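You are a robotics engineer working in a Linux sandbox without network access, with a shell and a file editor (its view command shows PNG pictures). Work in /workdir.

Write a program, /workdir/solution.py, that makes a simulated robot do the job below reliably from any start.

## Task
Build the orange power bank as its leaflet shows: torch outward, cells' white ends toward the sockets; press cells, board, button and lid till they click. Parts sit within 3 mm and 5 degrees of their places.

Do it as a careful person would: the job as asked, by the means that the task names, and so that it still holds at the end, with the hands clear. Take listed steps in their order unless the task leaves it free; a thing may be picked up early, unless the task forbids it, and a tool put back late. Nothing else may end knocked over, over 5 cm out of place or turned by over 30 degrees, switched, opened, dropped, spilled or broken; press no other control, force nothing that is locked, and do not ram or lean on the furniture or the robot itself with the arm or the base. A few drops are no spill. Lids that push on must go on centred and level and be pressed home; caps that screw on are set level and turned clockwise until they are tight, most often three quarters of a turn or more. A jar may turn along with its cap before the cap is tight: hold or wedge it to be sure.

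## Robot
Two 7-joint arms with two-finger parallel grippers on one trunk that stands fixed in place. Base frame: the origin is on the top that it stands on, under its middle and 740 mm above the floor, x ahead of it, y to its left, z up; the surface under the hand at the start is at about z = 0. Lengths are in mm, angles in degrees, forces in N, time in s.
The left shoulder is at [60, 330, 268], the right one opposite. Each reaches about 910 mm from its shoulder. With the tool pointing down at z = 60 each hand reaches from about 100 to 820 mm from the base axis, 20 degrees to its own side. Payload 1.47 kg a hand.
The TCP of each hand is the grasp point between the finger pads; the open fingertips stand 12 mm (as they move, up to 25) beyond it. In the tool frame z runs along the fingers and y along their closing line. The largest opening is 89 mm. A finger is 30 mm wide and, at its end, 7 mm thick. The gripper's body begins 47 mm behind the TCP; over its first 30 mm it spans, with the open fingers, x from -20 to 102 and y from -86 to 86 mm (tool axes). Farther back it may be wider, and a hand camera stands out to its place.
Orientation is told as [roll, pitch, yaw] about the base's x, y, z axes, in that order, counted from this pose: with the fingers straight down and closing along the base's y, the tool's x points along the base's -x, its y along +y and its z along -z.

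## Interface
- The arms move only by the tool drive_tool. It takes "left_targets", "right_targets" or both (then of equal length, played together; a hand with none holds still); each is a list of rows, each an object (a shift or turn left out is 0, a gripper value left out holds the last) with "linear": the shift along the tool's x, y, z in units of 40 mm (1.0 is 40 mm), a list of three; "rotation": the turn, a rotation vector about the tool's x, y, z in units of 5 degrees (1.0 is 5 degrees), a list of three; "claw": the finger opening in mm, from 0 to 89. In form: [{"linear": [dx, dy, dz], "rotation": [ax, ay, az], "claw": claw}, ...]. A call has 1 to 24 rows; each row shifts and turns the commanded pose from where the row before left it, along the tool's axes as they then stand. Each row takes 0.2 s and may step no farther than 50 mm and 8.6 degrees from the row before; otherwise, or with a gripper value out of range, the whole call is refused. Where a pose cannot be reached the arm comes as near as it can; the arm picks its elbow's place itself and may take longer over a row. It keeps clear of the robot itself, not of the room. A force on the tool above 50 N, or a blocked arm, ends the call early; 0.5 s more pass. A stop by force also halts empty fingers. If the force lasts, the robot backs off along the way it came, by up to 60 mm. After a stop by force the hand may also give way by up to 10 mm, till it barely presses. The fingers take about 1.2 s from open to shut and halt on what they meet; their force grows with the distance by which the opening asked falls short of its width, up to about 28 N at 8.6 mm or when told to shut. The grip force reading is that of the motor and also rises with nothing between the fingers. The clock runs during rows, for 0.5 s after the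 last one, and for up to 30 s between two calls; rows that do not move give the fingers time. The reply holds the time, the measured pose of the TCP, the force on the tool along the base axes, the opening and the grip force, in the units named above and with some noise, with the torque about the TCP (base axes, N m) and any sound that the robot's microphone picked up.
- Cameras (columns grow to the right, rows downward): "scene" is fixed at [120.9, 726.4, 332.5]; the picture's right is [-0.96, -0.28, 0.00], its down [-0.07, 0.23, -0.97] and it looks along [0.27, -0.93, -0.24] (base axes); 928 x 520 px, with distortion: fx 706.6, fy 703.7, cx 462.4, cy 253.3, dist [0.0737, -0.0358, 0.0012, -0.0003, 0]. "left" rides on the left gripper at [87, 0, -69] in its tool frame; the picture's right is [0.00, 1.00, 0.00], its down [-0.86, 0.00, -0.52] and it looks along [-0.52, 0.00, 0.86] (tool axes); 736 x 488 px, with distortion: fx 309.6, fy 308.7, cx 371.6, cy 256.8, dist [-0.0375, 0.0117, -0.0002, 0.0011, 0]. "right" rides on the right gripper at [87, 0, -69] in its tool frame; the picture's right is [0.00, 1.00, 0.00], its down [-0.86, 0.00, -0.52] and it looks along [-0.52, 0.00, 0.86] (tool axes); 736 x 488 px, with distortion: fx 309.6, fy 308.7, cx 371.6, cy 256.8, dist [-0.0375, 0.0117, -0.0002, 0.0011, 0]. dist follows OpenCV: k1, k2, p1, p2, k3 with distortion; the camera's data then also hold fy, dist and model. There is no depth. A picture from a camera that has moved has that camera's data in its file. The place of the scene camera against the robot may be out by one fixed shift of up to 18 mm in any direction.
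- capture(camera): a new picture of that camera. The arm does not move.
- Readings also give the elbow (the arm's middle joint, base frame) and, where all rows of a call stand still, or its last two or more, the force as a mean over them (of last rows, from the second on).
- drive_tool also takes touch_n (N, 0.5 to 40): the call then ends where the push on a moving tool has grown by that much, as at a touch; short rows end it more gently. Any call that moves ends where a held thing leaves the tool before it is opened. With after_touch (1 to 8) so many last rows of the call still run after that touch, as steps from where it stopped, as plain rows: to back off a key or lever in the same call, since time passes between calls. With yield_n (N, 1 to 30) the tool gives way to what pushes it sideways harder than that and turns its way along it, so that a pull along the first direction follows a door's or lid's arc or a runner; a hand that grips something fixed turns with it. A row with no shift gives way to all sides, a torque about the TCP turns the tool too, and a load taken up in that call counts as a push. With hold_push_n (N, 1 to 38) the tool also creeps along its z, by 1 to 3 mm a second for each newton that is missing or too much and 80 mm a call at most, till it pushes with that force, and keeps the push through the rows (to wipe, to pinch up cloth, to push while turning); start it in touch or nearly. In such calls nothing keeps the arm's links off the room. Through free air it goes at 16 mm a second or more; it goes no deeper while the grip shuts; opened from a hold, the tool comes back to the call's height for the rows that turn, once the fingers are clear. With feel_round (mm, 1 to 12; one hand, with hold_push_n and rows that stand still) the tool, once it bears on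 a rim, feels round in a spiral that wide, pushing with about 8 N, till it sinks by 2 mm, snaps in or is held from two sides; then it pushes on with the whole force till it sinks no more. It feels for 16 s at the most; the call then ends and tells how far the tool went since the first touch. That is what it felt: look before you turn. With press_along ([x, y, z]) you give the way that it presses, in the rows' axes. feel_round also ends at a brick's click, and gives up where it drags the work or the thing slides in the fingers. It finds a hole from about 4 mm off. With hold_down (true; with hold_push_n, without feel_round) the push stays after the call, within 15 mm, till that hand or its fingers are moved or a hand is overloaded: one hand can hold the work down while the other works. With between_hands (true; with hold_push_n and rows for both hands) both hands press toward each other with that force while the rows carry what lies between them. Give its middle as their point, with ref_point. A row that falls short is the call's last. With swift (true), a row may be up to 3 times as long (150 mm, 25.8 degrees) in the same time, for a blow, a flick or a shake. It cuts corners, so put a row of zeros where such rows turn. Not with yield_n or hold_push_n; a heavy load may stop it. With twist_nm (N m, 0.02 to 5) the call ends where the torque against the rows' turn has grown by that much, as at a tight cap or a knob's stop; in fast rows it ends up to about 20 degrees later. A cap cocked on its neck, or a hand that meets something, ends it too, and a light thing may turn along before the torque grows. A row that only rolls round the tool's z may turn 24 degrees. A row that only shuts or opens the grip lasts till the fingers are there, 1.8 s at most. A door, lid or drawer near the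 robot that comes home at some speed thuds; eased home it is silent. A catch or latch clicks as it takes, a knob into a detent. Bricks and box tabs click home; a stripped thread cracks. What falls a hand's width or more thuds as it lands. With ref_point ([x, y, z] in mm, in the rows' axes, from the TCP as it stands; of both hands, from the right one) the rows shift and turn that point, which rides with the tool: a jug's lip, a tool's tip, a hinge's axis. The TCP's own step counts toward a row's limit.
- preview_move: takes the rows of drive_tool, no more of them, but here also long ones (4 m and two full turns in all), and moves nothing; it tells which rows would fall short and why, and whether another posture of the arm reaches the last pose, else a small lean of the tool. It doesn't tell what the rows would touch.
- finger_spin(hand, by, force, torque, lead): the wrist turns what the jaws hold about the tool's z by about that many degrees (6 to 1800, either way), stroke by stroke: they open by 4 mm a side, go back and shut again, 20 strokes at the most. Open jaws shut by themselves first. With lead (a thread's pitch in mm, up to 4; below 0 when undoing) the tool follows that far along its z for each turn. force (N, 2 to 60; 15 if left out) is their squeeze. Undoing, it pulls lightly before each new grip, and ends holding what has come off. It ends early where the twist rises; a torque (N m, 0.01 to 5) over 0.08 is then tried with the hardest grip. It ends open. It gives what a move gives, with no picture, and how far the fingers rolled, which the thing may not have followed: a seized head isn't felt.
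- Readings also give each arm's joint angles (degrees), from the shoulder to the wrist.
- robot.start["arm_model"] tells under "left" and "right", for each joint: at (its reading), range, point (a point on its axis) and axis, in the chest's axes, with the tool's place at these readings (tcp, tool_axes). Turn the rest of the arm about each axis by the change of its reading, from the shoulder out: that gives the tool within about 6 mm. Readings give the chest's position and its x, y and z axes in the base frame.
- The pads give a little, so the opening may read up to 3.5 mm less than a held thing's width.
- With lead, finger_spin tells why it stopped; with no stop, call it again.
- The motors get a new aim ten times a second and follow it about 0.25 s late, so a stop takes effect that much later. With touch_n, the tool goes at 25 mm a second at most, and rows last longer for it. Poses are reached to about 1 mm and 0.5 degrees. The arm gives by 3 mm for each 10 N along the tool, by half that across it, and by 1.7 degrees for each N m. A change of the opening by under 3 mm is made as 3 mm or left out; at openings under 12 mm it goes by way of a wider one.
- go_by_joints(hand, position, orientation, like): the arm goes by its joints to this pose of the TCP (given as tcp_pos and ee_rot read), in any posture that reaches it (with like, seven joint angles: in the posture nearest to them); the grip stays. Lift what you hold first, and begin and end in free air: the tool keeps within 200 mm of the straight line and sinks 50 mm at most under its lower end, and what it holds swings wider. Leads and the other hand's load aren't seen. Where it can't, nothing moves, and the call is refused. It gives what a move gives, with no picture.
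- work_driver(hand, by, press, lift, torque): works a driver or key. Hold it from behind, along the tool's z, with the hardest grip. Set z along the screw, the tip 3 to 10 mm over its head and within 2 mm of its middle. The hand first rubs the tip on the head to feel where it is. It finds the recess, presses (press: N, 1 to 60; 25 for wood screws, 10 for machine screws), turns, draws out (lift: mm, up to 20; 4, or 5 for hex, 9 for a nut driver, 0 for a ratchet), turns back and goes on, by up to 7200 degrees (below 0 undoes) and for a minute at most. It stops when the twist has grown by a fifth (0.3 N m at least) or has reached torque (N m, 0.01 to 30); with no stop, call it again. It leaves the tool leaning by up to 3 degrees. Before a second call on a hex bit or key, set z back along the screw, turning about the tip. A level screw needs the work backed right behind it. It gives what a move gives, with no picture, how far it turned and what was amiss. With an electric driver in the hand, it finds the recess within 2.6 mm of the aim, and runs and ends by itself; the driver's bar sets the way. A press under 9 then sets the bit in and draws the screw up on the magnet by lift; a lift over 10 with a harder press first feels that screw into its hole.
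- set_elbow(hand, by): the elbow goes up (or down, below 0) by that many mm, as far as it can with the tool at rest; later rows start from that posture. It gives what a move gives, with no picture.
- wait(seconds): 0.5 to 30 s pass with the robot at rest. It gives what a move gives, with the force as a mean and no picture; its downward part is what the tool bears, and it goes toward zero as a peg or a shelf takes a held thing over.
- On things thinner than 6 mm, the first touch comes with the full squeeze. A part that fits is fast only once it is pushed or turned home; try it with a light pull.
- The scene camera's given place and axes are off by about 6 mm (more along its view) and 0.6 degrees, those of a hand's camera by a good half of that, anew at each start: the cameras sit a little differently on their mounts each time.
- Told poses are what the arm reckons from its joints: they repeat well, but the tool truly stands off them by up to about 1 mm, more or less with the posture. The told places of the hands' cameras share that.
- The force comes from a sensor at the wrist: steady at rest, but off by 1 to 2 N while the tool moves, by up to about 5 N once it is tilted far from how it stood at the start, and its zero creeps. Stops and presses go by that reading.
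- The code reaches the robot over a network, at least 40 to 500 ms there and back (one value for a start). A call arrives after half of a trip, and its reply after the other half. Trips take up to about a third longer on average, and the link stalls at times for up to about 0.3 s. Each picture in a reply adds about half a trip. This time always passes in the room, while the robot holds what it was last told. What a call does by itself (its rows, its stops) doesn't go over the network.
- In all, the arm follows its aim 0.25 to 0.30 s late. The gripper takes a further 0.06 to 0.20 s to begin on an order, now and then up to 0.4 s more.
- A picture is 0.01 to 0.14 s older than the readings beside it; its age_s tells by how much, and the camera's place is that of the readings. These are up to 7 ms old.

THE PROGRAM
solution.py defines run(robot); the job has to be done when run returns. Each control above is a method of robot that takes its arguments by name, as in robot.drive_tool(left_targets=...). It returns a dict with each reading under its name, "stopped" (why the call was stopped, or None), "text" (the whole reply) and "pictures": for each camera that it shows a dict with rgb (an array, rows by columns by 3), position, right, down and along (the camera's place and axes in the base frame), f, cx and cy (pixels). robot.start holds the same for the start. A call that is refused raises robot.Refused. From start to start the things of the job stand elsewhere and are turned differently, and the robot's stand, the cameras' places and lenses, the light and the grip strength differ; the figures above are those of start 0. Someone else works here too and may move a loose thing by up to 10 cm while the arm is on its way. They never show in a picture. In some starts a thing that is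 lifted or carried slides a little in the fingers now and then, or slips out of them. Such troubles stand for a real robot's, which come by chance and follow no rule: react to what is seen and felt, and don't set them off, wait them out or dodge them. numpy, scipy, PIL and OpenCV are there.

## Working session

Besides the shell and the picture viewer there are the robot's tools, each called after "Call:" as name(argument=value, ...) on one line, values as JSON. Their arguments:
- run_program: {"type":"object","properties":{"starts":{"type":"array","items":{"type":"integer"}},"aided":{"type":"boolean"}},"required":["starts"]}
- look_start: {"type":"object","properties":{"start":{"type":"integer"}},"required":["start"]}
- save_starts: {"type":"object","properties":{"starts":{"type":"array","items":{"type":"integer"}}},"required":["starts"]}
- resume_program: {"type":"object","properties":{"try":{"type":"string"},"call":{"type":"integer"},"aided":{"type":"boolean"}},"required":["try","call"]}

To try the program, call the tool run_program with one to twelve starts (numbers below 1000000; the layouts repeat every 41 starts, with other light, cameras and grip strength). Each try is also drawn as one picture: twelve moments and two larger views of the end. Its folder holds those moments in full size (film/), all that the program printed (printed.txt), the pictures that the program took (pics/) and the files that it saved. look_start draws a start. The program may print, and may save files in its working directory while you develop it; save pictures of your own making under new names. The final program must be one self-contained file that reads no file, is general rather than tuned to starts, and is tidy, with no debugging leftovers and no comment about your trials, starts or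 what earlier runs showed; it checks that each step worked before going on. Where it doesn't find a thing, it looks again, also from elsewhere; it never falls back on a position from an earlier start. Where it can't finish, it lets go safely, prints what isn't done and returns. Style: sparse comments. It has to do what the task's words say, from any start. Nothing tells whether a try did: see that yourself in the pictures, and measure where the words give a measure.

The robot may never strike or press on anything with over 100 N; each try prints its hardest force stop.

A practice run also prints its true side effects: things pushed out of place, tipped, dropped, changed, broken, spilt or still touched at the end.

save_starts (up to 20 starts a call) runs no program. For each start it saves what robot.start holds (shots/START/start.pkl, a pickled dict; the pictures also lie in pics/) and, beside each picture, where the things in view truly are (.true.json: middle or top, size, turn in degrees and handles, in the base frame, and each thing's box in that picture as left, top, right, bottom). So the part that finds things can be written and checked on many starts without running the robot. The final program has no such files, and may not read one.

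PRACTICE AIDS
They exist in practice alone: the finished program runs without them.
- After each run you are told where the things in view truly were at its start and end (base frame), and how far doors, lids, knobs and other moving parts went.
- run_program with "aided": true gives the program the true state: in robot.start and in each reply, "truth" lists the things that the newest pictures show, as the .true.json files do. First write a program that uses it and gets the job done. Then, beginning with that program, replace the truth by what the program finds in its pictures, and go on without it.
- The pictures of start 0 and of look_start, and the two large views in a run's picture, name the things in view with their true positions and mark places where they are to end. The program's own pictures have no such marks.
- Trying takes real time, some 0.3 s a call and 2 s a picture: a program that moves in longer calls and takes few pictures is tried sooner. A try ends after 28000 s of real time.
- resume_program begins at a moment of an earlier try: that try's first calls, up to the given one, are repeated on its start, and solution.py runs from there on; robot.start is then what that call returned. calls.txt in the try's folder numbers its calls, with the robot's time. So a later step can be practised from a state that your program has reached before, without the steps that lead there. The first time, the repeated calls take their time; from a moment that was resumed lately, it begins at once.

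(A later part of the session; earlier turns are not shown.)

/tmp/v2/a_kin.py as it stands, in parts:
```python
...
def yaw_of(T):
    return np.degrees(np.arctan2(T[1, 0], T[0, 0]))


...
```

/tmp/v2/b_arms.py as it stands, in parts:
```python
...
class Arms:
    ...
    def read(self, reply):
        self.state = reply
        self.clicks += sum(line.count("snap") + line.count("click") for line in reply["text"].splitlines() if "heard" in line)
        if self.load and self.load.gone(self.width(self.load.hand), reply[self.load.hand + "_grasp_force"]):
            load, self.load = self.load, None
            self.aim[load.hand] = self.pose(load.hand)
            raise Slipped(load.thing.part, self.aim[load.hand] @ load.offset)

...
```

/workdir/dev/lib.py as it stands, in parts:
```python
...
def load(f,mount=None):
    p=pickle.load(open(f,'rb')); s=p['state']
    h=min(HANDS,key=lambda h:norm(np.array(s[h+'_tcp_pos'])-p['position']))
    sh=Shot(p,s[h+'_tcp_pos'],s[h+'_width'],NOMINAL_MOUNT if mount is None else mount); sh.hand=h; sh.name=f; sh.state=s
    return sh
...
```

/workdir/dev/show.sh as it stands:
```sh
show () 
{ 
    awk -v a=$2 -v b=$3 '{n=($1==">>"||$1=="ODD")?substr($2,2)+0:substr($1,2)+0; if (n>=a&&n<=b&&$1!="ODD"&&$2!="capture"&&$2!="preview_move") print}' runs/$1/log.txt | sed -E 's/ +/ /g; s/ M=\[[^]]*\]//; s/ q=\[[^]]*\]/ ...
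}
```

View /workdir/runs/073_start179/film.png

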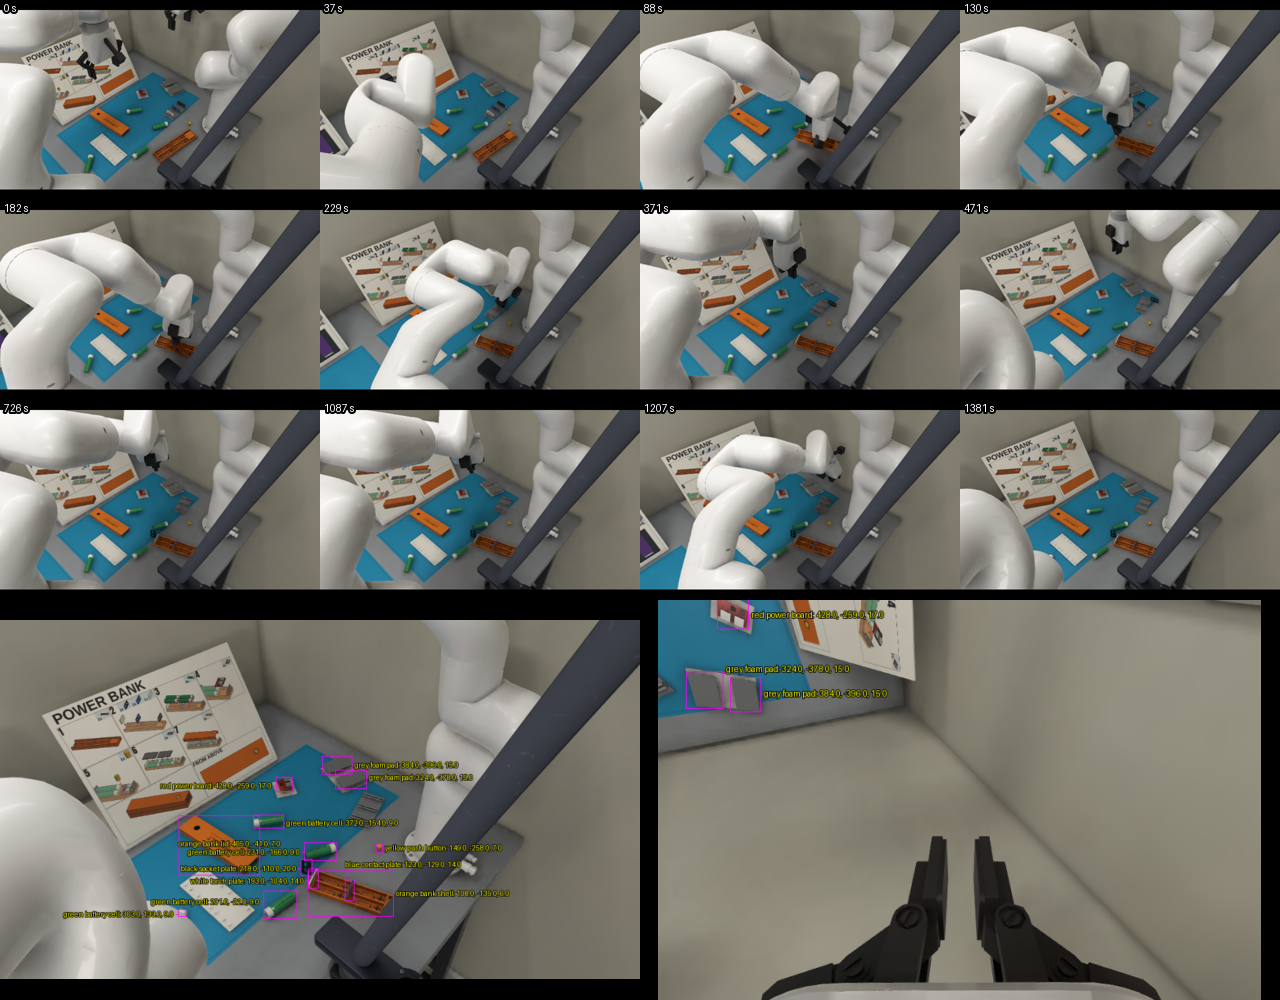

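```bash
cd /workdir; python3 - <<'E'
import pickle,numpy as np
exec(open('/workdir/src/a_kin.py').read())
m=pickle.load(open('/workdir/runs/073_start179/meta.pkl','rb'))
for k in sorted(m):
    if 115<k<300 and m[k]['things']: print(k,[(n[:7],p[:3,3].round().tolist(),round(yaw_of(p))) for n,p in m[k]['things'] if n=='shell' or 'socket' in n],[(t['centre'],t['yaw'],t['tilt']) for t in m[k]['truth'] if 'shell' in t['name'] or 'socket' in t['name']])
E
sed -n 30,299p src/e_find.py
```

```text
122 [('socket ', [241.0, -317.0, 4.0], -88), ('shell', [104.0, -138.0, 0.0], -159)] [([105.0, -138.0, 6.0], -159.0, 0), ([241.0, -317.0, 15.0], -90.0, 0)]
131 [('socket ', [241.0, -317.0, 4.0], -88), ('shell', [104.0, -138.0, 0.0], -159)] [([105.0, -138.0, 6.0], -159.0, 0), ([241.0, -317.0, 15.0], -90.0, 0)]
135 [('socket ', [241.0, -317.0, 4.0], -88), ('shell', [104.0, -138.0, 0.0], -159)] [([105.0, -138.0, 6.0], -159.0, 0), ([241.0, -317.0, 15.0], -90.0, 0)]
138 [('socket ', [241.0, -317.0, 4.0], -88), ('shell', [104.0, -138.0, 0.0], -159)] [([105.0, -138.0, 6.0], -159.0, 0), ([241.0, -317.0, 15.0], -90.0, 0)]
147 [('shell', [104.0, -138.0, 0.0], -159)] [([105.0, -138.0, 6.0], -159.0, 0), ([206.0, -318.0, 13.0], -89.0, 9)]
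150 [('shell', [104.0, -138.0, 0.0], -159)] [([105.0, -138.0, 6.0], -159.0, 0), ([206.0, -318.0, 13.0], -89.0, 9)]
153 [('shell', [104.0, -138.0, 0.0], -159)] [([105.0, -138.0, 6.0], -159.0, 0), ([206.0, -318.0, 13.0], -89.0, 9)]
157 [('shell', [104.0, -138.0, 0.0], -159)] [([105.0, -138.0, 6.0], -159.0, 0), ([206.0, -318.0, 13.0], -89.0, 9)]
161 [('shell', [104.0, -138.0, 0.0], -159)] [([105.0, -138.0, 6.0], -159.0, 0), ([206.0, -318.0, 13.0], -89.0, 9)]
172 [('socket ', [206.0, -319.0, 0.0], -92), ('shell', [93.0, -142.0, 0.0], 21)] [([105.0, -138.0, 6.0], -159.0, 0), ([209.0, -355.0, 13.0], -80.0, 13)]
176 [('socket ', [206.0, -319.0, 0.0], -92), ('shell', [93.0, -142.0, 0.0], 21)] [([105.0, -138.0, 6.0], -159.0, 0), ([209.0, -355.0, 13.0], -80.0, 13)]
179 [('socket ', [206.0, -319.0, 0.0], -92), ('shell', [93.0, -142.0, 0.0], 21)] [([105.0, -138.0, 6.0], -159.0, 0), ([209.0, -355.0, 13.0], -80.0, 13)]
183 [('socket ', [206.0, -319.0, 0.0], -92), ('shell', [93.0, -142.0, 0.0], 21)] [([105.0, -138.0, 6.0], -159.0, 0), ([209.0, -355.0, 13.0], -80.0, 13)]
187 [('socket ', [206.0, -319.0, 0.0], -92), ('shell', [93.0, -142.0, 0.0], 21)] [([105.0, -138.0, 6.0], -159.0, 0), ([209.0, -355.0, 13.0], -80.0, 13)]
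199 [('socket ', [209.0, -354.0, 4.0], -80), ('shell', [45.0, -160.0, 0.0], -159)] [([105.0, -138.0, 6.0], -159.0, 0), ([215.0, -382.0, 13.0], -71.0, 13)]
202 [('socket ', [209.0, -354.0, 4.0], -80), ('shell', [45.0, -160.0, 0.0], -159)] [([105.0, -138.0, 6.0], -159.0, 0), ([215.0, -382.0, 13.0], -71.0, 13)]
205 [('socket ', [209.0, -354.0, 4.0], -80), ('shell', [45.0, -160.0, 0.0], -159)] [([105.0, -138.0, 6.0], -159.0, 0), ([215.0, -382.0, 13.0], -71.0, 13)]
209 [('socket ', [209.0, -354.0, 4.0], -80), ('shell', [45.0, -160.0, 0.0], -159)] [([105.0, -138.0, 6.0], -159.0, 0), ([215.0, -382.0, 13.0], -71.0, 13)]
212 [('socket ', [209.0, -354.0, 4.0], -80), ('shell', [45.0, -160.0, 0.0], -159)] [([105.0, -138.0, 6.0], -159.0, 0), ([215.0, -382.0, 13.0], -71.0, 13)]
217 [('socket ', [216.0, -380.0, 3.0], -71), ('shell', [39.0, -162.0, 0.0], -159)] [([105.0, -138.0, 6.0], -159.0, 0), ([215.0, -382.0, 13.0], -71.0, 13)]
220 [('socket ', [216.0, -380.0, 3.0], -71), ('shell', [39.0, -162.0, 0.0], -159)] [([105.0, -138.0, 6.0], -159.0, 0), ([215.0, -382.0, 13.0], -71.0, 13)]
223 [('socket ', [216.0, -380.0, 3.0], -71), ('shell', [39.0, -162.0, 0.0], -159)] [([105.0, -138.0, 6.0], -159.0, 0), ([215.0, -382.0, 13.0], -71.0, 13)]
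226 [('socket ', [216.0, -380.0, 3.0], -71), ('shell', [39.0, -162.0, 0.0], -159)] [([105.0, -138.0, 6.0], -159.0, 0), ([215.0, -382.0, 13.0], -71.0, 13)]
234 [('socket ', [216.0, -380.0, 3.0], -71), ('shell', [39.0, -162.0, 0.0], -159)] [([105.0, -138.0, 6.0], -159.0, 0), ([215.0, -382.0, 13.0], -71.0, 13)]
240 [('socket ', [216.0, -380.0, 3.0], -71), ('shell', [39.0, -162.0, 0.0], -159)] [([105.0, -138.0, 6.0], -159.0, 0), ([215.0, -382.0, 13.0], -71.0, 13)]
243 [('socket ', [216.0, -380.0, 3.0], -71), ('shell', [39.0, -162.0, 0.0], -159)] [([105.0, -138.0, 6.0], -159.0, 0), ([215.0, -382.0, 13.0], -71.0, 13)]
264 [('socket ', [200.0, -118.0, 0.0], -69), ('shell', [39.0, -162.0, 0.0], -159)] [([108.0, -135.0, 6.0], -160.0, 0), ([218.0, -110.0, 20.0], -70.0, 90)]
267 [('socket ', [200.0, -118.0, 0.0], -69), ('shell', [39.0, -162.0, 0.0], -159)] [([108.0, -135.0, 6.0], -160.0, 0), ([218.0, -110.0, 20.0], -70.0, 90)]
270 [('socket ', [200.0, -118.0, 0.0], -69), ('shell', [39.0, -162.0, 0.0], -159)] [([108.0, -135.0, 6.0], -160.0, 0), ([218.0, -110.0, 20.0], -70.0, 90)]
274 [('socket ', [200.0, -118.0, 0.0], -69), ('shell', [39.0, -162.0, 0.0], -159)] [([108.0, -135.0, 6.0], -160.0, 0), ([218.0, -110.0, 20.0], -70.0, 90)]
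278 [('socket ', [200.0, -118.0, 0.0], -69), ('shell', [39.0, -162.0, 0.0], -159)] [([108.0, -135.0, 6.0], -160.0, 0), ([218.0, -110.0, 20.0], -70.0, 90)]
282 [('socket ', [74.0, -492.0, 19.0], -92), ('shell', [50.0, -156.0, 0.0], -160)] [([108.0, -135.0, 6.0], -160.0, 0), ([218.0, -110.0, 20.0], -70.0, 90)]
285 [('socket ', [74.0, -492.0, 19.0], -92), ('shell', [50.0, -156.0, 0.0], -160)] [([108.0, -135.0, 6.0], -160.0, 0), ([218.0, -110.0, 20.0], -70.0, 90)]
288 [('socket ', [74.0, -492.0, 19.0], -92), ('shell', [50.0, -156.0, 0.0], -160)] [([108.0, -135.0, 6.0], -160.0, 0), ([218.0, -110.0, 20.0], -70.0, 90)]
292 [('socket ', [74.0, -492.0, 19.0], -92), ('shell', [50.0, -156.0, 0.0], -160)] [([108.0, -135.0, 6.0], -160.0, 0), ([218.0, -110.0, 20.0], -70.0, 90)]
295 [('socket ', [74.0, -492.0, 19.0], -92), ('shell', [50.0, -156.0, 0.0], -160)] [([108.0, -135.0, 6.0], -160.0, 0), ([218.0, -110.0, 20.0], -70.0, 90)]
299 [('socket ', [540.0, -330.0, 19.0], -109), ('shell', [53.0, -154.0, 0.0], -160)] [([108.0, -135.0, 6.0], -160.0, 0), ([218.0, -110.0, 20.0], -70.0, 90)]
    if len(mat) > 300:
        shot.rgb = shot.rgb * np.float32(90 / np.median(mat.mean(1)))
    return shot


def mat_corner(shots):
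    """The far right corner of the work mat."""
    mat = 0
    for shot in shots:
        points, colours = on_plane(shot, 0, (100, 640), (-1000, 100), 3)
        mat = np.maximum(mat, likeness(colours, "mat"))
    labels, _ = ndimage.label(ndimage.binary_opening(mat > 0.5, iterations=2))
    found = points[(labels > 0) & (np.bincount(labels.ravel())[labels] > 600)]
    if not len(found):
        raise Missing("the work mat is not to be seen")
    return np.percentile(found[:, 0], 99.5), np.percentile(found[:, 1], 0.3)


PATCHES = {
    "shell": [("orange", (-84, 84, 12), (-17, 17, 3), 7)],
    "lid": [("orange", (-84, 40, 8), (-17, 17, 3), 15), ("black", (60.5, 65.5, 2), (-2.5, 2.5, 2), 15)],
    "torch plate": [("chalk", (0, 0, 1), (-16, 16, 4), z) for z in (14, 18)],
    "contact plate": [("blue", (0, 0, 1), (-16, 16, 4), z) for z in (14, 18)],
    "socket plate": [("soot", (0, 0, 1), (-16, 16, 4), z) for z in (14, 18)],
    "cell": [("green", (-27, 16, 6), (-4, 4, 2), 3), ("white", (25, 29, 2), (-4, 4, 2), 3)],
    "board": [("red", (-13, -3, 2), (-16, -7, 2), 1.5), ("red", (-3, -3, 1), (-16, 16, 4), 1.5), ("grey", (4, 11, 2), (-9, 9, 2), 8)],
    "button": [("yellow", (-3, 3, 2), (-3, 3, 2), z) for z in (4, 11)],
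    "pad": [("foam", (-26, 26, 4), (-14, 14, 3), 3)],
    "lying torch plate": [("chalk", (-7, 7, 3), (s * 9, s * 17, 2), 2.5) for s in SIDES] + [("yellow", (1.5, 4.5, 2), (-1.5, 1.5, 2), 2.5)],
    "prone torch plate": [("chalk", (-7, 7, 3), (-17, 17, 7), 2.5)],
    "lying contact plate": [("blue", (-8, -5, 2), (-17, 17, 5), 2.5), ("blue", (-1, 7, 3), (-3, 3, 2), 2.5)],
    "lying socket plate": [("soot", (x, x, 1), (-17, 17, 5), 2.5) for x in (-8, -5, 7.5)],
    "prone board": [("red", (-11, 13, 5), (-16, 16, 5), 8.2)],
    "lying button": [("yellow", (-4, 4, 3), (-3, 3, 2), 8)],
    "cell rest": [("white", (-22, 22, 3), (-65, 65, 5), 4)],
    "pad rest": [("grey", (-28, 28, 4), (-45, 45, 6), 8)],
}


class Pattern:
    """What a thing, with others on it, shows from above: painted spots, and spots astride its outline."""

    def __init__(self, things):
        self.spots, self.paints = np.zeros((0, 3)), np.zeros(0, str)
        for thing in things:
            bare = ~beneath(thing, self.spots, 1.0)
            rows = [(paint, (x, y, z)) for paint, xs, ys, z in PATCHES[thing.kind] for x in np.linspace(*xs) for y in np.linspace(*ys)]
            self.spots = np.vstack([self.spots[bare], apply(thing.pose, [p for _, p in rows])])
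            self.paints = np.r_[self.paints[bare], [paint for paint, _ in rows]]
        counts = np.array([np.sum(self.paints == paint) for paint in self.paints])
        self.weights = counts ** -0.6 / np.sum(counts ** -0.6)
        self.paint = PATCHES[things[0].kind][0][0]
        corners = apply(things[0].pose, things[0].shape.corners)
        low, high = corners.min(0), corners.max(0)
        self.half, middle = (high - low)[:2] / 2, (high + low)[:2] / 2
        ways = [(u, s) for s in SIDES for u in (-0.7, -0.25, 0.25, 0.7)]
        ways = np.array(ways + [way[::-1] for way in ways])
        outward = np.where(np.abs(ways) == 1, ways, 0)
        edge = middle + ways * self.half
        self.top = np.median(self.spots[self.paints == self.paint, 2])
        self.hub_paint = self.paints[np.argmin(norm(self.spots[:, :2] - middle))]
        self.hub_top = np.median(self.spots[self.paints == self.hub_paint, 2])
        self.rim = np.vstack([np.c_[edge + outward * out, np.full(len(edge), z)]
                              for out, z in ((-np.minimum(3, self.half), self.top), (4, high[2]), (4, low[2]))])

    def painted(self, colours):
        """How well each spot's colour goes with its paint."""
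        out = np.zeros(colours.shape[:-1])
        for paint in set(self.paints):
            out[..., self.paints == paint] = likeness(colours[..., self.paints == paint, :], paint)
        return out

    def match(self, shots, pose):
        points = apply(pose, self.spots)
        weights = np.array([self.weights * shot.shows(points) for shot in shots])
        painted = self.painted(np.array([shot.colours(shot.pixels(points)[None])[0] for shot in shots]))
        return (weights * painted).sum() / (weights.sum() + 0.03)


def lens_glow(shots, pose):
    """How yellow the torch plate's outer face shows where its lens belongs."""
    spots = apply(pose, [(-1.6, y, z) for y in (-2, 2) for z in (12, 15)])
    colours = [shot.colours(shot.pixels(spots)[None])[0].mean(0) for shot in shots if apply(inv(pose), shot.camera[:3, 3])[0] < -20]
    return max([((r + g) / 2 - b) / (r + g + b + 30) for r, g, b in colours], default=0.05)


class Chart:
    """Pictures from well above the table, searched for the things of the job."""

    def __init__(self, shots, room):
        self.shots, self.room = [evenly_lit(shot) for shot in shots], room
        self.x, self.y = (30, room.front + 25), (room.mat_right - 70, room.mat_right + 700)
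        self.open, self.grounds = [], []
        for shot in self.shots:
            self.open.append(ndimage.binary_erosion(on_plane(shot, 10, self.x, self.y, 5)[1].any(2), iterations=2, border_value=1))
            small = cv2.resize(np.minimum(shot.rgb, 255).astype(np.uint8), None, fx=0.25, fy=0.25, interpolation=cv2.INTER_AREA)
            self.grounds.append(cv2.resize(cv2.medianBlur(small, 41), tuple(shot.size.tolist())).astype(np.float32))

    def views(self, points):
        """For each picture: the points' colours, the ground's colours there, and how much they count."""
        i, j = (np.clip(np.rint((points[..., k] - span[0]) / 5), 0, self.open[0].shape[k] - 1).astype(int) for k, span in enumerate((self.x, self.y)))
        for shot, clear, ground in zip(self.shots, self.open, self.grounds):
            uv = shot.pixels(points).astype(np.float32)
            yield shot.colours(uv), sample(ground, uv), clear[i, j] * (350 / norm(points - shot.camera[:3, 3])) ** 4

    def shade(self, pose):
        points = apply(pose, level_grid(0, (-18, 19), (-3, 4), 3))
        sums = np.sum([((colours.mean(-1) * weight).sum(), weight.sum()) for colours, _, weight in self.views(points)], 0)
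        return sums[0] / (sums[1] + 1e-3)

    def gap(self):
        """The middle of the largest patch of the table that no picture shows well, if there is one."""
        points = level_grid(10, (70, self.room.front), self.room.mat_right + np.array([-20, 640]), 10)
        blank = sum(weight for _, _, weight in self.views(points)) < 0.25
        for thing in FIXTURES:
            blank &= norm(points[..., :2] - thing.pose[:2, 3]) > 110
        depth = ndimage.distance_transform_edt(blank)
        return points[np.unravel_index(np.argmax(depth), depth.shape)][:2] if depth.max() > 2 else None

    def seeds(self, pattern, step):
        points = level_grid(pattern.hub_top, self.x, self.y, step)
        votes, total = 0, 1e-3
        for colours, ground, weight in self.views(points):
            votes = votes + weight * likeness(colours, pattern.hub_paint) * contrast(colours, ground, pattern.hub_paint)
            total = total + weight
        near = ndimage.binary_dilation(votes / total > 0.45, iterations=1 + int(0.5 * pattern.half.min() / step))
        return points[near]

    def scores(self, pattern, places):
        """How well a pattern goes with the pictures at each (x, y, yaw)."""
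        n = len(pattern.spots)
        points = np.vstack([pattern.spots, pattern.rim]) @ np.swapaxes(turn_about(2, places[:, 2]), 1, 2) + (places * [1, 1, 0])[:, None]
        sums = np.zeros((4, len(places)))
        for colours, _, weight in self.views(points.astype(np.float32)):
            painted = pattern.painted(colours[:, :n])
            inner, *outer = np.split(colours[:, n:], 3, 1)
            edged = np.maximum(*(contrast(inner, o, pattern.paint) for o in outer)) * np.maximum(likeness(inner, pattern.paint), 0.5)
            w, v = weight[:, :n] * pattern.weights, np.min(np.split(weight[:, n:], 3, 1), 0) / edged.shape[1]
            sums += [(w * painted).sum(1), w.sum(1), (v * edged).sum(1), v.sum(1)]
        return sums[0] / (sums[1] + 0.03) * sums[2] / (sums[3] + 0.03)

    def candidates(self, pattern, count, others, supports=None, near=None):
        """The best few poses for a pattern, apart from each other and from other things, with their scores."""
        def remoteness(places):
            return 0 if near is None else np.minimum(norm(places[:, :2] - near), 250) / 1200

        step = np.clip(pattern.half.min() / 3.5, 2, 6)
        turn = min(45, np.degrees(2 * step / pattern.half.max()))
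        seeds = self.seeds(pattern, step)
        for thing in others:
            seeds = seeds[~beneath(thing, seeds, 0.5 * pattern.half.min() + 2)]
        if supports:
            seeds = seeds[np.any([beneath(thing, seeds, pattern.half.max()) for thing in supports], 0)]
        places = np.array([(x, y, yaw) for x, y, _ in seeds for yaw in np.arange(0, 360, turn)]).reshape(-1, 3)
        scores = np.concatenate([self.scores(pattern, places[i:i + 4000]) for i in range(0, len(places), 4000)] + [[]]) - remoteness(places)
        nearby = np.array(list(itertools.product((0, -1, 1, -2, 2), repeat=3))) * [step, step, turn] / 4
        found = []
        while len(found) < count and len(scores) and scores.max() > 0.2:
            tries = places[np.argmax(scores)] + nearby
            finer = self.scores(pattern, tries) - remoteness(tries)
            x, y, yaw = tries[np.argmax(finer)]
            found.append((finer.max(), flat(x, y, 0, yaw)))
            inside = np.abs(apply(inv(found[-1][1]), places * [1, 1, 0])[:, :2])
            scores[(inside < pattern.half + max(0.7 * pattern.half.min(), 6)).all(1)] = 0
        return found

    def measure(self, kind, guess, cover=(), doubt=3):
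        sigma = (doubt, doubt, 0.25 if kind == "cell" else 0.1, 0.02, 0.02, {"button": 0.02, "cell": 4}.get(kind, doubt))
        blinds = [Thing(thing.kind, guess @ thing.pose) for thing in cover]
        return fit([(shot.among(blinds), SHAPES[kind]) for shot in self.shots], guess, sigma)

    def find(self, kind, stance, others, count=1, cover=(), least=0.42):
        """Up to so many things of a kind that stand in this way; cover gives parts that stand on or by it."""
        pattern = Pattern([Thing(kind, stance)] + [Thing(thing.kind, stance @ thing.pose) for thing in cover])
        found = []
        for score, place in self.candidates(pattern, count + 1, others) if count else ():
            guesses = [place @ stance @ turn for turn in [np.eye(4)] + MISTAKES.get(kind, [])]
            pose, share = max((self.measure(kind, guess, cover) for guess in guesses), key=lambda f: f[1])
            self.note("find", kind, score, share, pose)
            if min(score, share) > least:
                found.append((score + share, Thing(kind, pose)))
        return [thing for _, thing in sorted(found, key=lambda f: -f[0])[:count]]

    def confirm(self, kind, guess):
        """The thing, if it is about there."""
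        pose, share = self.measure(kind, guess)
        score = self.scores(Pattern([Thing(kind, flat(0, 0, pose[2, 3]))]), np.array([[*pose[:2, 3], yaw_of(pose)]]))[0]
        self.note("confirm", kind, score, share, pose)
        return [Thing(kind, pose)] if score > 0.3 and share > 0.35 else []

    def follow(self, thing):
        """The pose of a rest that may have been pushed a little."""
        cover = RESTING_PADS if thing.kind == "pad rest" else ()
        fits = [self.measure(thing.kind, thing.pose, cover)]
        if fits[0][1] < 0.6:
            fits += [self.measure(thing.kind, thing.pose @ flat(x, y), cover, 6) for x, y in itertools.product((0, -14, 14, -28, 28), repeat=2)]
        pose, share = max(fits, key=lambda f: f[1])
        self.note("confirm", thing.kind, fits[0][1], share, pose)
        return pose if share > 0.6 else thing.pose

    def settle(self, thing, others):
        """Fits a guessed thing to the pictures and tells how well it suits them."""
        views = [(shot, thing.shape) for shot in self.shots]
        for shift in (3, 1.5):
            thing.pose, share = fit(views, thing.pose, thing.play(shift, shift if thing.stray else 0.3, 1.3 * shift))
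        pattern = Pattern([Thing(thing.kind, np.eye(4))])
        free = np.all([t.shape.distance(apply(inv(t.pose) @ thing.pose, pattern.spots)) > -0.5 for t in others], 0)
        return share * pattern.match(self.shots, thing.pose) * free.mean()

    def hunt(self, part, last, things, wrong, slots, least):
        """A part that may lie anyhow, also on other things, or be at one of these slots; wrong are (thing, doubt) for earlier finds."""
        def rated(thing, bonus=0.0):
            merit = self.settle(thing, things)
            doubt = sum(weight for t, weight in wrong if t.kind == thing.kind and norm((thing.pose - t.pose)[:2, 3]) < 8)
            doubt += 0.2 * (thing.pose[0, 3] > self.room.front) + norm((thing.pose - last)[:2, 3]) / 2500
            self.note("hunt", thing.kind, bonus, merit, thing.pose)
            return [(merit + bonus - doubt, merit, thing)] * int(merit > least)

        guesses, alike = [], FIXTURES + [thing for thing in things if thing.part == part]
        for kind in [part] + [kind for kind in FALLEN if FALLEN[kind].part == part and kind in PATCHES]:
            stances = [(z, flat(0, 0, z + RESTING.get(kind, 0))) for z in ((0, 4, 12) if kind in SLOTS else (0, 6, 12, 20))]
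            for z, stance in stances + [(0, ON_END)] * (kind in SLOTS):
                found = self.candidates(Pattern([Thing(kind, stance)]), 3, alike if z else FIXTURES + things, things if z > 4 else None, last[:2, 3])
                for score, place in found:
                    turned = kind in SLOTS and place[:2, 0] @ last[:2, 0] < 0
                    guesses.append((score, Thing(kind, place @ flat(0, 0, 0, 180 * turned) @ stance, kind not in SLOTS or z > 4)))
        found = [f for pose in slots for y in (-4, 4) for f in rated(Thing(part, pose @ flat(0, y), part not in SLOTS), 0.12)]
        found += [f for _, thing in sorted(guesses, key=lambda guess: -guess[0])[:12] for f in rated(thing)]
        for _, merit, thing in sorted(found, key=lambda f: -f[0])[:1]:
            if merit < 0.7 and thing.kind not in SLOTS:
                found += [f for pose in leanings(thing) for f in rated(Thing(thing.kind, pose, True), -0.04)]
        return [Thing(thing.kind, thing.pose, True) for _, _, thing in sorted(found, key=lambda f: -f[0])[:1]]


def leanings(thing):
    """Poses in which a thing leans steeply, with its top about where it is now."""
    top = np.array([0, 0, thing.shape.corners[:, 2].max()])
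    for axis, side in itertools.product((0,) if thing.kind == "lid" else (1,) if thing.part in ("cell", "button") else (0, 1), SIDES):
        pose = flat(*apply(thing.pose, top), yaw_of(thing.pose)) @ frame(rot=turn_about(axis, 28 * side)) @ frame(-top)
        yield raised(pose, max(0, -apply(pose, thing.shape.corners)[:, 2].min()))


def find_as_laid_out(chart, fitted, wanted, rests):
    """The shell and the loose parts among those wanted. Brings the rests, kept by their kind, up to date."""
    shells = chart.find("shell", flat(0, 0), FIXTURES, cover=fitted, least=0.6 - 0.025 * len(fitted))
    loose = chart.find("lid", flat(0, 0), FIXTURES + shells, wanted["lid"], least=0.5)

    def taken(*kinds):
        return FIXTURES + shells + loose + [rests[kind] for kind in kinds if kind in rests]

    rests.update((thing.kind, thing) for thing in chart.find("cell rest", flat(0, 0), taken(), least=0.7))
    loose += chart.find("cell", flat(0, 0, CELL_RADIUS + 1), taken(), wanted["cell"])
    plates = [kind for kind in RACK if wanted[kind]]
    for kind in [kind for kind in ("contact plate", "socket plate") if kind in plates][:1]:
        beside = [Thing(k, inv(RACK[kind]) @ RACK[k]) for k in plates if k != kind]
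        for plate in chart.find(kind, flat(0, 0, 4), taken(), cover=beside):
            turned = not beside and "plate rest" in rests and rests["plate rest"].pose[:2, 0] @ plate.pose[:2, 0] < 0
            rests["plate rest"] = Thing("plate rest", plate.pose @ flat(0, 0, 0, 180 * turned) @ inv(RACK[kind]))
    for kind in plates if "plate rest" in rests else ():
        loose += chart.confirm(kind, rests["plate rest"].pose @ RACK[kind])
    for board in chart.find("board", flat(0, 0, 13), taken("plate rest"), wanted["board"]):
        rests["board rest"] = Thing("board rest", board.pose @ flat(-0.8, 0, -13))
        loose.append(board)
    loose += chart.find("button", flat(0, 0), taken("plate rest"), wanted["button"])
    for rest in chart.find("pad rest", flat(0, 0), taken("plate rest", "cell rest", "board rest"), min(wanted["pad"], 1), RESTING_PADS, 0.52):
        rests["pad rest"] = rest
        for pad in (rest.pose @ pad.pose for pad in RESTING_PADS):
            if chart.shade(raised(pad, 3)) < 0.89 * chart.shade(raised(rest.pose, 3)):
                loose.append(Thing("pad", chart.measure("pad", pad)[0]))
    return shells, loose
```

```bash
cd /workdir; grep -E "find shell|stock" runs/073_start179/log.txt | head -24; grep -E '^(>>|ODD)' runs/073_start183/log.txt | grep -v -E "would fall short|TRUE|paint|lens|> #[0-9]* (shell|load|shut|touch|pressed|down|check|sight|table|slot|way|TILT) " | cut -c1-150 | uniq -f2 | head -120; cat dev/sv1.py
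```

```text
   find shell 0.96 0.40 [404.91 -40.29   0.04]
   find shell 0.94 0.90 [ 124.69 -137.69   -0.03]
>> #25 stock 3 1 {}
   find shell 0.75 0.70 [  93.08 -141.69    0.11]
   find shell 0.60 0.43 [405.15 -40.52   0.05]
>> #161 stock 5 1 {}
   find shell 0.76 0.66 [  44.91 -159.86    0.11]
   find shell 0.54 0.45 [404.95 -40.61   0.04]
>> #187 stock 5 1 {}
   find shell 0.66 0.75 [  38.98 -162.23    0.22]
   find shell 0.56 0.46 [405.24 -40.41   0.03]
>> #212 stock 5 1 {}
   find shell 0.66 0.73 [  49.59 -155.69    0.2 ]
   find shell 0.56 0.45 [405.02 -40.61   0.03]
>> #278 stock 5 1 {}
   find shell 0.67 0.69 [  52.89 -154.39    0.18]
   find shell 0.55 0.45 [404.91 -40.58   0.04]
>> #295 stock 5 1 {}
   find shell 0.67 0.66 [  50.34 -155.24    0.12]
   find shell 0.55 0.47 [404.99 -40.62   0.03]
>> #313 stock 5 1 {}
   find shell 0.66 0.66 [  51.98 -154.73    0.14]
   find shell 0.56 0.47 [405.09 -40.55   0.04]
>> #330 stock 5 1 {}
>> #16 calibrated left 0.97 [  3.66   1.83 -10.66   0.29  -0.12  -0.12]
>> #27 stock 3 1 {}
>> #27 plan shell to 168 -109 94 left cost 15 price 0 [ 128.97 -109.51] lift 0.0
>> #49 plan torch plate left cost 42 price 0 [ 261.87 -255.47] lift 0.0
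ODD #69 go_by_joints left ['stopped (left hand): the held thing left the tool; the commanded pose is now the measured one']
>> #69 again the torch plate slipped out of the fingers
>> #86 stock 5 1 {}
>> #86 plan relay left cost 39 price 0 [ 243.73 -175.24] lift 0.0
ODD #107 go_by_joints left ['stopped (left hand): the held thing left the tool; the commanded pose is now the measured one']
>> #107 again the torch plate slipped out of the fingers
>> #126 stock 5 1 {}
>> #126 plan relay left cost 30 price 0 [ 234.55 -124.02] lift 0.0
>> #154 plan relay up left cost 309 price 187 [ 250. -146.] lift 0.0
ODD #177 go_by_joints left ['stopped (left hand): the held thing left the tool; the commanded pose is now the measured one']
>> #177 again the torch plate slipped out of the fingers
>> #196 stock 5 1 {}
>> #196 plan relay left cost 51 price 0 [ 333.17 -283.1 ] lift 0.0
>> #224 plan relay up left cost 350 price 187 [ 250. -146.] lift 0.0
>> #258 plan torch plate left cost 38 price 0 [ 248.76 -146.1 ] lift 0.0
ODD #275 drive_tool left ['stopped in row 5 (left hand): the held thing left the tool; the commanded pose is now the measured one']
>> #275 again the torch plate slipped out of the fingers
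>> #294 stock 5 1 {}
>> #301 again the torch plate had to be laid over to show which way is up
>> #318 stock 5 1 {}
>> #318 plan relay left cost 44 price 0 [ 236.92 -147.5 ] lift 0.0
>> #346 plan relay up left cost 308 price 187 [ 250. -146.] lift 0.0
>> #377 plan torch plate left cost 38 price 0 [ 251.24 -145.9 ] lift 0.0
ODD #396 go_by_joints left ['stopped (left hand): the held thing left the tool; the commanded pose is now the measured one']
>> #396 SLIDE torch plate [ 5.43 -4.61 31.09  0.  ] w 0.0
>> #396 again the torch plate slipped out of the fingers
>> #414 stock 5 1 {}
>> #414 plan torch plate left cost 19 price 0 [ 187.06 -190.93] lift 0.0
>> #451 ==== STEP 1 contact plate real 1374s
>> #451 plan contact plate left cost 43 price 0 [ 253.84 -292.93] lift 0.0
>> #488 ==== STEP 2 socket plate real 1423s
>> #488 plan socket plate left cost 92 price 0 [ 246.25 -330.37] lift 0.0
>> #526 ==== STEP 3 cell real 1477s
>> #526 plan cell left cost 44 price 0 [266.21 -65.92] lift 1.5
>> #567 ==== STEP 4 cell real 1537s
>> #567 plan cell left cost 92 price 0 [453.59  82.4 ] lift 6.0
>> #609 ==== STEP 5 cell real 1616s
>> #609 plan cell left cost 53 price 0 [251.68  70.23] lift 1.5
>> #624 SLIDE cell [0.12 0.36 2.91 0.  ] w 18.0
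>> #628 slid cell
>> #649 ==== STEP 6 cell real 1673s
>> #649 plan cell left cost 96 price 0 [354.93 119.64] lift 5.5
>> #664 SLIDE cell [-0.17  0.09  2.22  0.  ] w 18.0
>> #699 ==== STEP 7 board real 1751s
>> #699 plan board left cost 54 price 0 [ 351.22 -147.67] lift 0.0
>> #739 ==== STEP 8 button real 1806s
>> #739 plan button left cost 46 price 0 [364.2  -54.12] lift 0.0
>> #785 ==== STEP 9 pad real 1866s
>> #785 plan pad left cost 70 price 18 [ 411.8  -331.05] lift 0.0
>> #799 again the fingers did not close on the pad
>> #819 stock 5 1 {}
>> #819 plan pad right cost 208 price 60 [ 474.71 -325.9 ] lift 0.0
>> #830 calibrated right 0.98 [-1.99 -3.17  1.94 -0.07  0.16  0.09]
>> #846 again the pad is not where it was
>> #864 stock 5 1 {}
>> #864 plan pad right cost 197 price 60 [ 412.84 -330.35] lift 0.0
>> #877 again the pad is not where it was
>> #897 stock 6 1 {}
>> #897 plan pad right cost 194 price 60 [ 473.79 -325.38] lift 0.0
>> #911 again the pad is not where it was
>> #930 stock 5 1 {}
>> #930 plan pad right cost 196 price 60 [ 412.93 -330.27] lift 0.0
>> #943 again the pad is not where it was
>> #963 stock 6 1 {}
>> #963 plan pad right cost 195 price 60 [ 473.91 -325.33] lift 0.0
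>> #977 again the pad is not where it was
>> #996 stock 5 1 {}
>> #996 plan pad right cost 196 price 60 [ 412.8  -330.43] lift 0.0
>> #1009 again the pad is not where it was
>> #1029 stock 6 1 {}
>> #1029 plan relay right cost 107 price 0 [ 473.95 -325.38] lift 2.5
ODD #1049 go_by_joints right ['stopped (right hand): the held thing left the tool; the commanded pose is now the measured one']
>> #1049 again the pad slipped out of the fingers
>> #1070 stock 6 1 {}
>> #1070 plan pad left cost 121 price 60 [ 254.71 -116.44] lift 0.0
>> #1111 ==== STEP 10 pad real 2862s
>> #1111 plan relay left cost 140 price 74 [ 247.92 -293.11] lift 0.0
>> #1124 again the pad is not where it was
>> #1142 stock 5 1 {}
>> #1142 plan pad none
>> #1142 plan relay left cost 129 price 70 [ 264.97 -274.5 ] lift 0.0
>> #1162 again the fingers did not close on the pad
>> #1181 stock 5 1 {}
>> #1181 plan relay left cost 125 price 47 [ 260.02 -290.24] lift 4.0
>> #1195 again the pad is not where it was
>> #1214 stock 5 1 {}
>> #1214 plan relay left cost 179 price 80 [ 244.67 -309.55] lift 0.0
>> #1227 again the pad is not where it was
>> #1244 stock 5 1 {}
>> #1244 plan relay left cost 97 price 18 [ 257.06 -312.41] lift 3.5
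>> #1257 again the pad is not where it was
>> #1275 stock 5 1 {}
>> #1275 plan relay left cost 123 price 47 [ 255.68 -312.54] lift 4.0
>> #1288 again the pad is not where it was
>> #1305 stock 5 1 {}
>> #1305 plan relay left cost 70 price 0 [ 259.49 -291.72] lift 2.5
>> #1319 again the pad is not where it was
>> #1337 stock 5 1 {}
>> #1337 plan pad left cost 91 price 18 [ 412.74 -331.26] lift 0.0
>> #1358 SLIDE pad [-0.47 -0.19  2.11  0.  ] w 36.0
>> #1373 ==== STEP 11 lid real 3456s
>> #1373 plan lid left cost 96 price 0 [ 471.69 -131.56] lift 0.0
>> #1388 SLIDE lid [ 0.04 -0.49  3.5   0.  ] w 46.4
>> #1400 slid lid
>> #1400 pads pad [-0.06 -0.33 -0.31  0.3  -0.08 -0.09] 0.83 | true-fit [ 0.6  0.2 -0.1] -0 tilt 0
>> #1400 pads pad [ 0.32  0.41 -0.37 -0.13  0.12  0.  ] 0.7 | true-fit [ 0.6  0.6 -0. ] -0 tilt 0
exec(open('/workdir/dev/sv.py').read()); exec(open('/workdir/src/e_find.py').read())
sel=list(map(int,sys.argv[1:]))
for s,shots,room,T in surveys():
    if sel and s not in sel: continue
    t0=time.time(); C=Chart([x.among(FIXTURES) for x in shots],room); o=[]
    def err(k,P):
        t=min([t for t in T if t.kind==k],key=lambda t:norm(t.pose[:2,3]-P[:2,3]),default=None)
        if t is None: return 99,0,0
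        return norm(t.pose[:2,3]-P[:2,3]),t.pose[2,3]-P[2,3],wrap(yaw_of(t.pose)-yaw_of(P),{'button':.01,'cell rest':180,'pad rest':180,'pad':180}.get(k,360))
    def note(w,k,sc,share,P):
        if w=='confirm' or k=='contact plate': o.append(k[:3]+' %.2f/%.2f'%(sc,share))
    C.note=note; rests={}
    sh,loose=find_as_laid_out(C,[],collections.Counter(k for k,_ in STEPS),rests)
    bad=['%s[%.0f,%.0f,%.0f]'%(t.kind,*e) for t in sh+loose+list(rests.values()) for e in [err(t.kind,t.pose)] if e[0]>2.8 or abs(e[1])>2.8 or abs(e[2])>2.5]
    print(s,'%.0fs'%(time.time()-t0),len(sh),len(loose),len(rests),C.gap(),*o,bad)
```

```bash
cd /workdir; . dev/show.sh; W=190 show 073_start183 785 800; grep -A45 -E "^#819 " runs/073_start183/log.txt | grep -E "hunt|find|confirm" | cut -c1-100 | head -50;  W=190 show 073_start183 836 846 | grep '>>'; W=190 show 073_start183 864 877 | grep '>>'; W=190 show 073_start183 1029 1049 | grep '>>'; W=190 show 073_start183 1111 1124 | grep '>>'; W=190 show 073_start183 1337 1358 | grep '>>'
```

```text
#785 drive_tool left {} t=1222.8 p=[162.3, -47.1, 92.5] r=[0.0, 0.0, 94.3] F=[1.4, -0.7, 0.1] w=0.0 g=22.3
>> #785 ==== STEP 9 pad real 1866s
>> #785 plan pad left cost 70 price 18 [ 411.8 -331.05] lift 0.0
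#786 drive_tool left {} t=1225.2 p=[162.3, -47.0, 92.1] r=[0.1, -0.1, 94.3] F=[1.3, -0.6, -0.1] w=50.8 g=0.0
#787 go_by_joints left {} t=1229.2 p=[411.4, -325.9, 76.8] r=[0.1, -12.0, -85.6] F=[1.5, -0.3, -0.4] w=50.5 g=0.2 dq=1.6
#789 go_by_joints left {} t=1231.0 p=[369.3, -354.0, 77.5] r=[0.1, -12.0, -85.7] F=[1.3, -0.8, -0.2] w=50.8 g=0.0 dq=0.3
#790 wait None {'seconds': 0.5}
#792 go_by_joints left {} t=1233.9 p=[410.6, -325.8, 75.9] r=[0.1, -12.0, -85.7] F=[1.3, -0.7, -0.1] w=50.8 g=0.1 dq=0.3
#793 wait None {'seconds': 0.5}
>> #794 sight pad [-0.11 1.36 -0.71 -0. 0. 0.07] 0.79 | true-fit [-0.1 0.8 0.7] 1 tilt 0
#795 drive_tool left {} t=1237.1 p=[413.0, -325.5, 56.7] r=[0.1, -12.0, -85.7] F=[1.6, -0.4, -0.3] w=50.8 g=0.2
#796 drive_tool left {'touch_n': 5} t=1239.5 p=[412.8, -325.5, 34.5] r=[0.1, -12.0, -85.7] F=[1.5, -0.7, 0.0] w=50.8 g=0.1
#797 drive_tool left {} t=1241.9 p=[412.8, -325.5, 35.0] r=[0.1, -12.0, -85.7] F=[1.4, -0.6, 0.7] w=34.8 g=16.0
>> #797 shut pad [ 0.31 0.08 -0.32 -0.07 -0. 0.16] (34.8, 16.0, array([ 1.4, -0.6, 0.7])) 
#798 drive_tool left {} t=1243.5 p=[412.7, -325.6, 35.1] r=[0.1, -12.1, -85.7] F=[1.6, -0.6, 0.1] w=51.3 g=0.1
#799 drive_tool left {} t=1244.8 p=[412.8, -326.0, 76.8] r=[0.2, -12.1, -85.7] F=[1.4, -0.7, -0.1] w=51.3 g=0.0
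>> #799 again the fingers did not close on the pad
#800 go_by_joints left {} t=1249.3 p=[413.1, -358.3, 118.1] r=[-0.2, 28.1, 89.8] F=[1.4, -0.9, -0.4] w=51.3 g=0.0 dq=0.7
   find shell 0.56 0.69 [ 166.74 -109.78   -0.02]
   find lid 0.99 0.84 [ 471.91 -130.9    -0.08]
   find cell rest 0.95 0.89 [184.25  58.46  -0.12]
   find cell rest 0.76 0.21 [ 134.52 -400.43   -0.01]
   confirm cell rest 0.89 0.89 [184.21  58.53  -0.23]
   confirm plate rest 0.81 0.81 [ 254.73 -292.23   -0.16]
   confirm board rest 0.80 0.80 [ 351.59 -146.48   -0.11]
   confirm pad rest 0.92 0.92 [ 443.57 -328.44   -0.04]
   hunt pad 0.12 0.05 [ 172.68 -163.73   20.96]
   hunt pad 0.12 0.05 [ 171.85 -163.83   21.07]
   hunt pad 0.12 0.04 [ 187.24 -162.78   20.76]
   hunt pad 0.12 0.04 [ 179.63 -159.66   25.32]
   hunt pad 0.12 0.09 [ 164.41 -164.05   21.37]
   hunt pad 0.12 0.13 [ 151.03 -165.97   20.97]
   hunt pad 0.12 0.03 [ 173.71 -166.48   17.66]
   hunt pad 0.12 0.02 [ 171.01 -168.83   15.55]
   hunt pad 0.12 0.02 [ 175.25 -160.2    21.74]
   hunt pad 0.12 0.00 [ 171.82 -162.71   13.99]
   hunt pad 0.12 0.02 [168.04 -91.09  18.59]
   hunt pad 0.12 0.08 [159.9  -91.9   19.19]
   hunt pad 0.12 0.03 [180.41 -89.88  14.85]
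   hunt pad 0.12 0.03 [172.93 -90.61  21.86]
   hunt pad 0.12 0.05 [158.68 -92.12  16.48]
   hunt pad 0.12 0.13 [149.36 -93.39  20.17]
   hunt pad 0.12 0.02 [174.87 -96.38  20.23]
   hunt pad 0.12 0.07 [159.27 -97.7   20.59]
   hunt pad 0.12 0.01 [167.68 -91.75  16.93]
   hunt pad 0.12 0.00 [166.92 -91.19  15.38]
   hunt pad 0.12 0.83 [ 474.71 -325.9    12.96]
   hunt pad 0.12 0.83 [ 474.69 -325.9    13.04]
   hunt pad 0.12 0.80 [ 412.98 -330.89   12.67]
   hunt pad 0.12 0.80 [ 412.98 -330.9    12.67]
   hunt pad 0.00 0.80 [ 412.98 -330.9    12.67]
   hunt pad 0.00 0.41 [ 412.19 -331.87    8.1 ]
   hunt pad 0.00 0.80 [ 412.98 -330.89   12.68]
   hunt pad 0.00 0.83 [ 474.72 -325.91   12.95]
   hunt pad 0.00 0.83 [ 474.67 -325.89   13.09]
   hunt pad 0.00 0.83 [ 474.73 -325.91   12.94]
   hunt pad 0.00 0.24 [ 456.27 -452.64   -0.97]
   hunt pad 0.00 0.14 [ 264.83 -274.02   -0.05]
   hunt pad 0.00 0.25 [ 406.43 -452.67   -1.04]
   hunt pad 0.00 0.31 [ 263.48 -283.24    8.46]
   hunt pad 0.00 0.04 [ 44.56 -54.18  19.43]
   hunt pad 0.00 0.52 [177.48   8.95  -1.47]
   hunt pad 0.12 0.05 [ 172.68 -163.73   20.96]
>> #846 sight pad [0. 0. 0. 0. 0. 0.] 0.0 | true-fit [0.3 0.9 0. ] 0 tilt 0
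>> #846 again the pad is not where it was
>> #864 stock 5 1 {}
>> #864 plan pad right cost 197 price 60 [ 412.84 -330.35] lift 0.0
>> #877 sight pad [0. 0. 0. 0. 0. 0.] 0.0 | true-fit [ 0.2 -0.6 0.1] 180 tilt 0
>> #877 again the pad is not where it was
>> #1029 stock 6 1 {}
>> #1029 plan relay right cost 107 price 0 [ 473.95 -325.38] lift 2.5
>> #1043 sight pad [ 0.42 -0.43 -1.22 -0.51 0.54 -0.3 ] 0.96 | true-fit [ 0.7 -0.1 0.9] -180 tilt 0
>> #1046 shut pad [-0.05 0.14 -0.01 -0.03 0.02 0.21] (36.5, 5.0, array([-0.2, 0.3, 1.1])) 
>> #1049 again the pad slipped out of the fingers
>> #1111 shell [-0.06 0.02 -0.17 0.01 0.13 0.05] 0.92 | true-fit [ 0.6 0.1 -0. ] -0 tilt 0
>> #1111 check pad [ 0.15 -0.28 -0.52 -0.06 -0.7 -0.14] 0.92 | true-fit [ 0.4 -0.2 0.5] -0 tilt 0
>> #1111 paint pad 0.97
>> #1111 ==== STEP 10 pad real 2862s
>> #1111 plan relay left cost 140 price 74 [ 247.92 -293.11] lift 0.0
>> #1124 sight pad [-1.33 -0.21 -2.44 -4.67 -8.03 0.43] 0.41 | true-fit [-75.9 131.9 18.2] 16 tilt 0
>> #1124 again the pad is not where it was
>> #1337 stock 5 1 {}
>> #1337 plan pad left cost 91 price 18 [ 412.74 -331.26] lift 0.0
>> #1351 sight pad [ 0.16 -0.29 -0.15 -0.18 -0.34 0.19] 0.79 | true-fit [-0. 0.1 0.3] 180 tilt 0
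>> #1354 shut pad [-0.01 0.22 -0.79 0.13 0.09 -0.01] (36.0, 5.8, array([1.2, 0. , 2.6])) 
>> #1358 SLIDE pad [-0.47 -0.19 2.11 0. ] w 36.0
```

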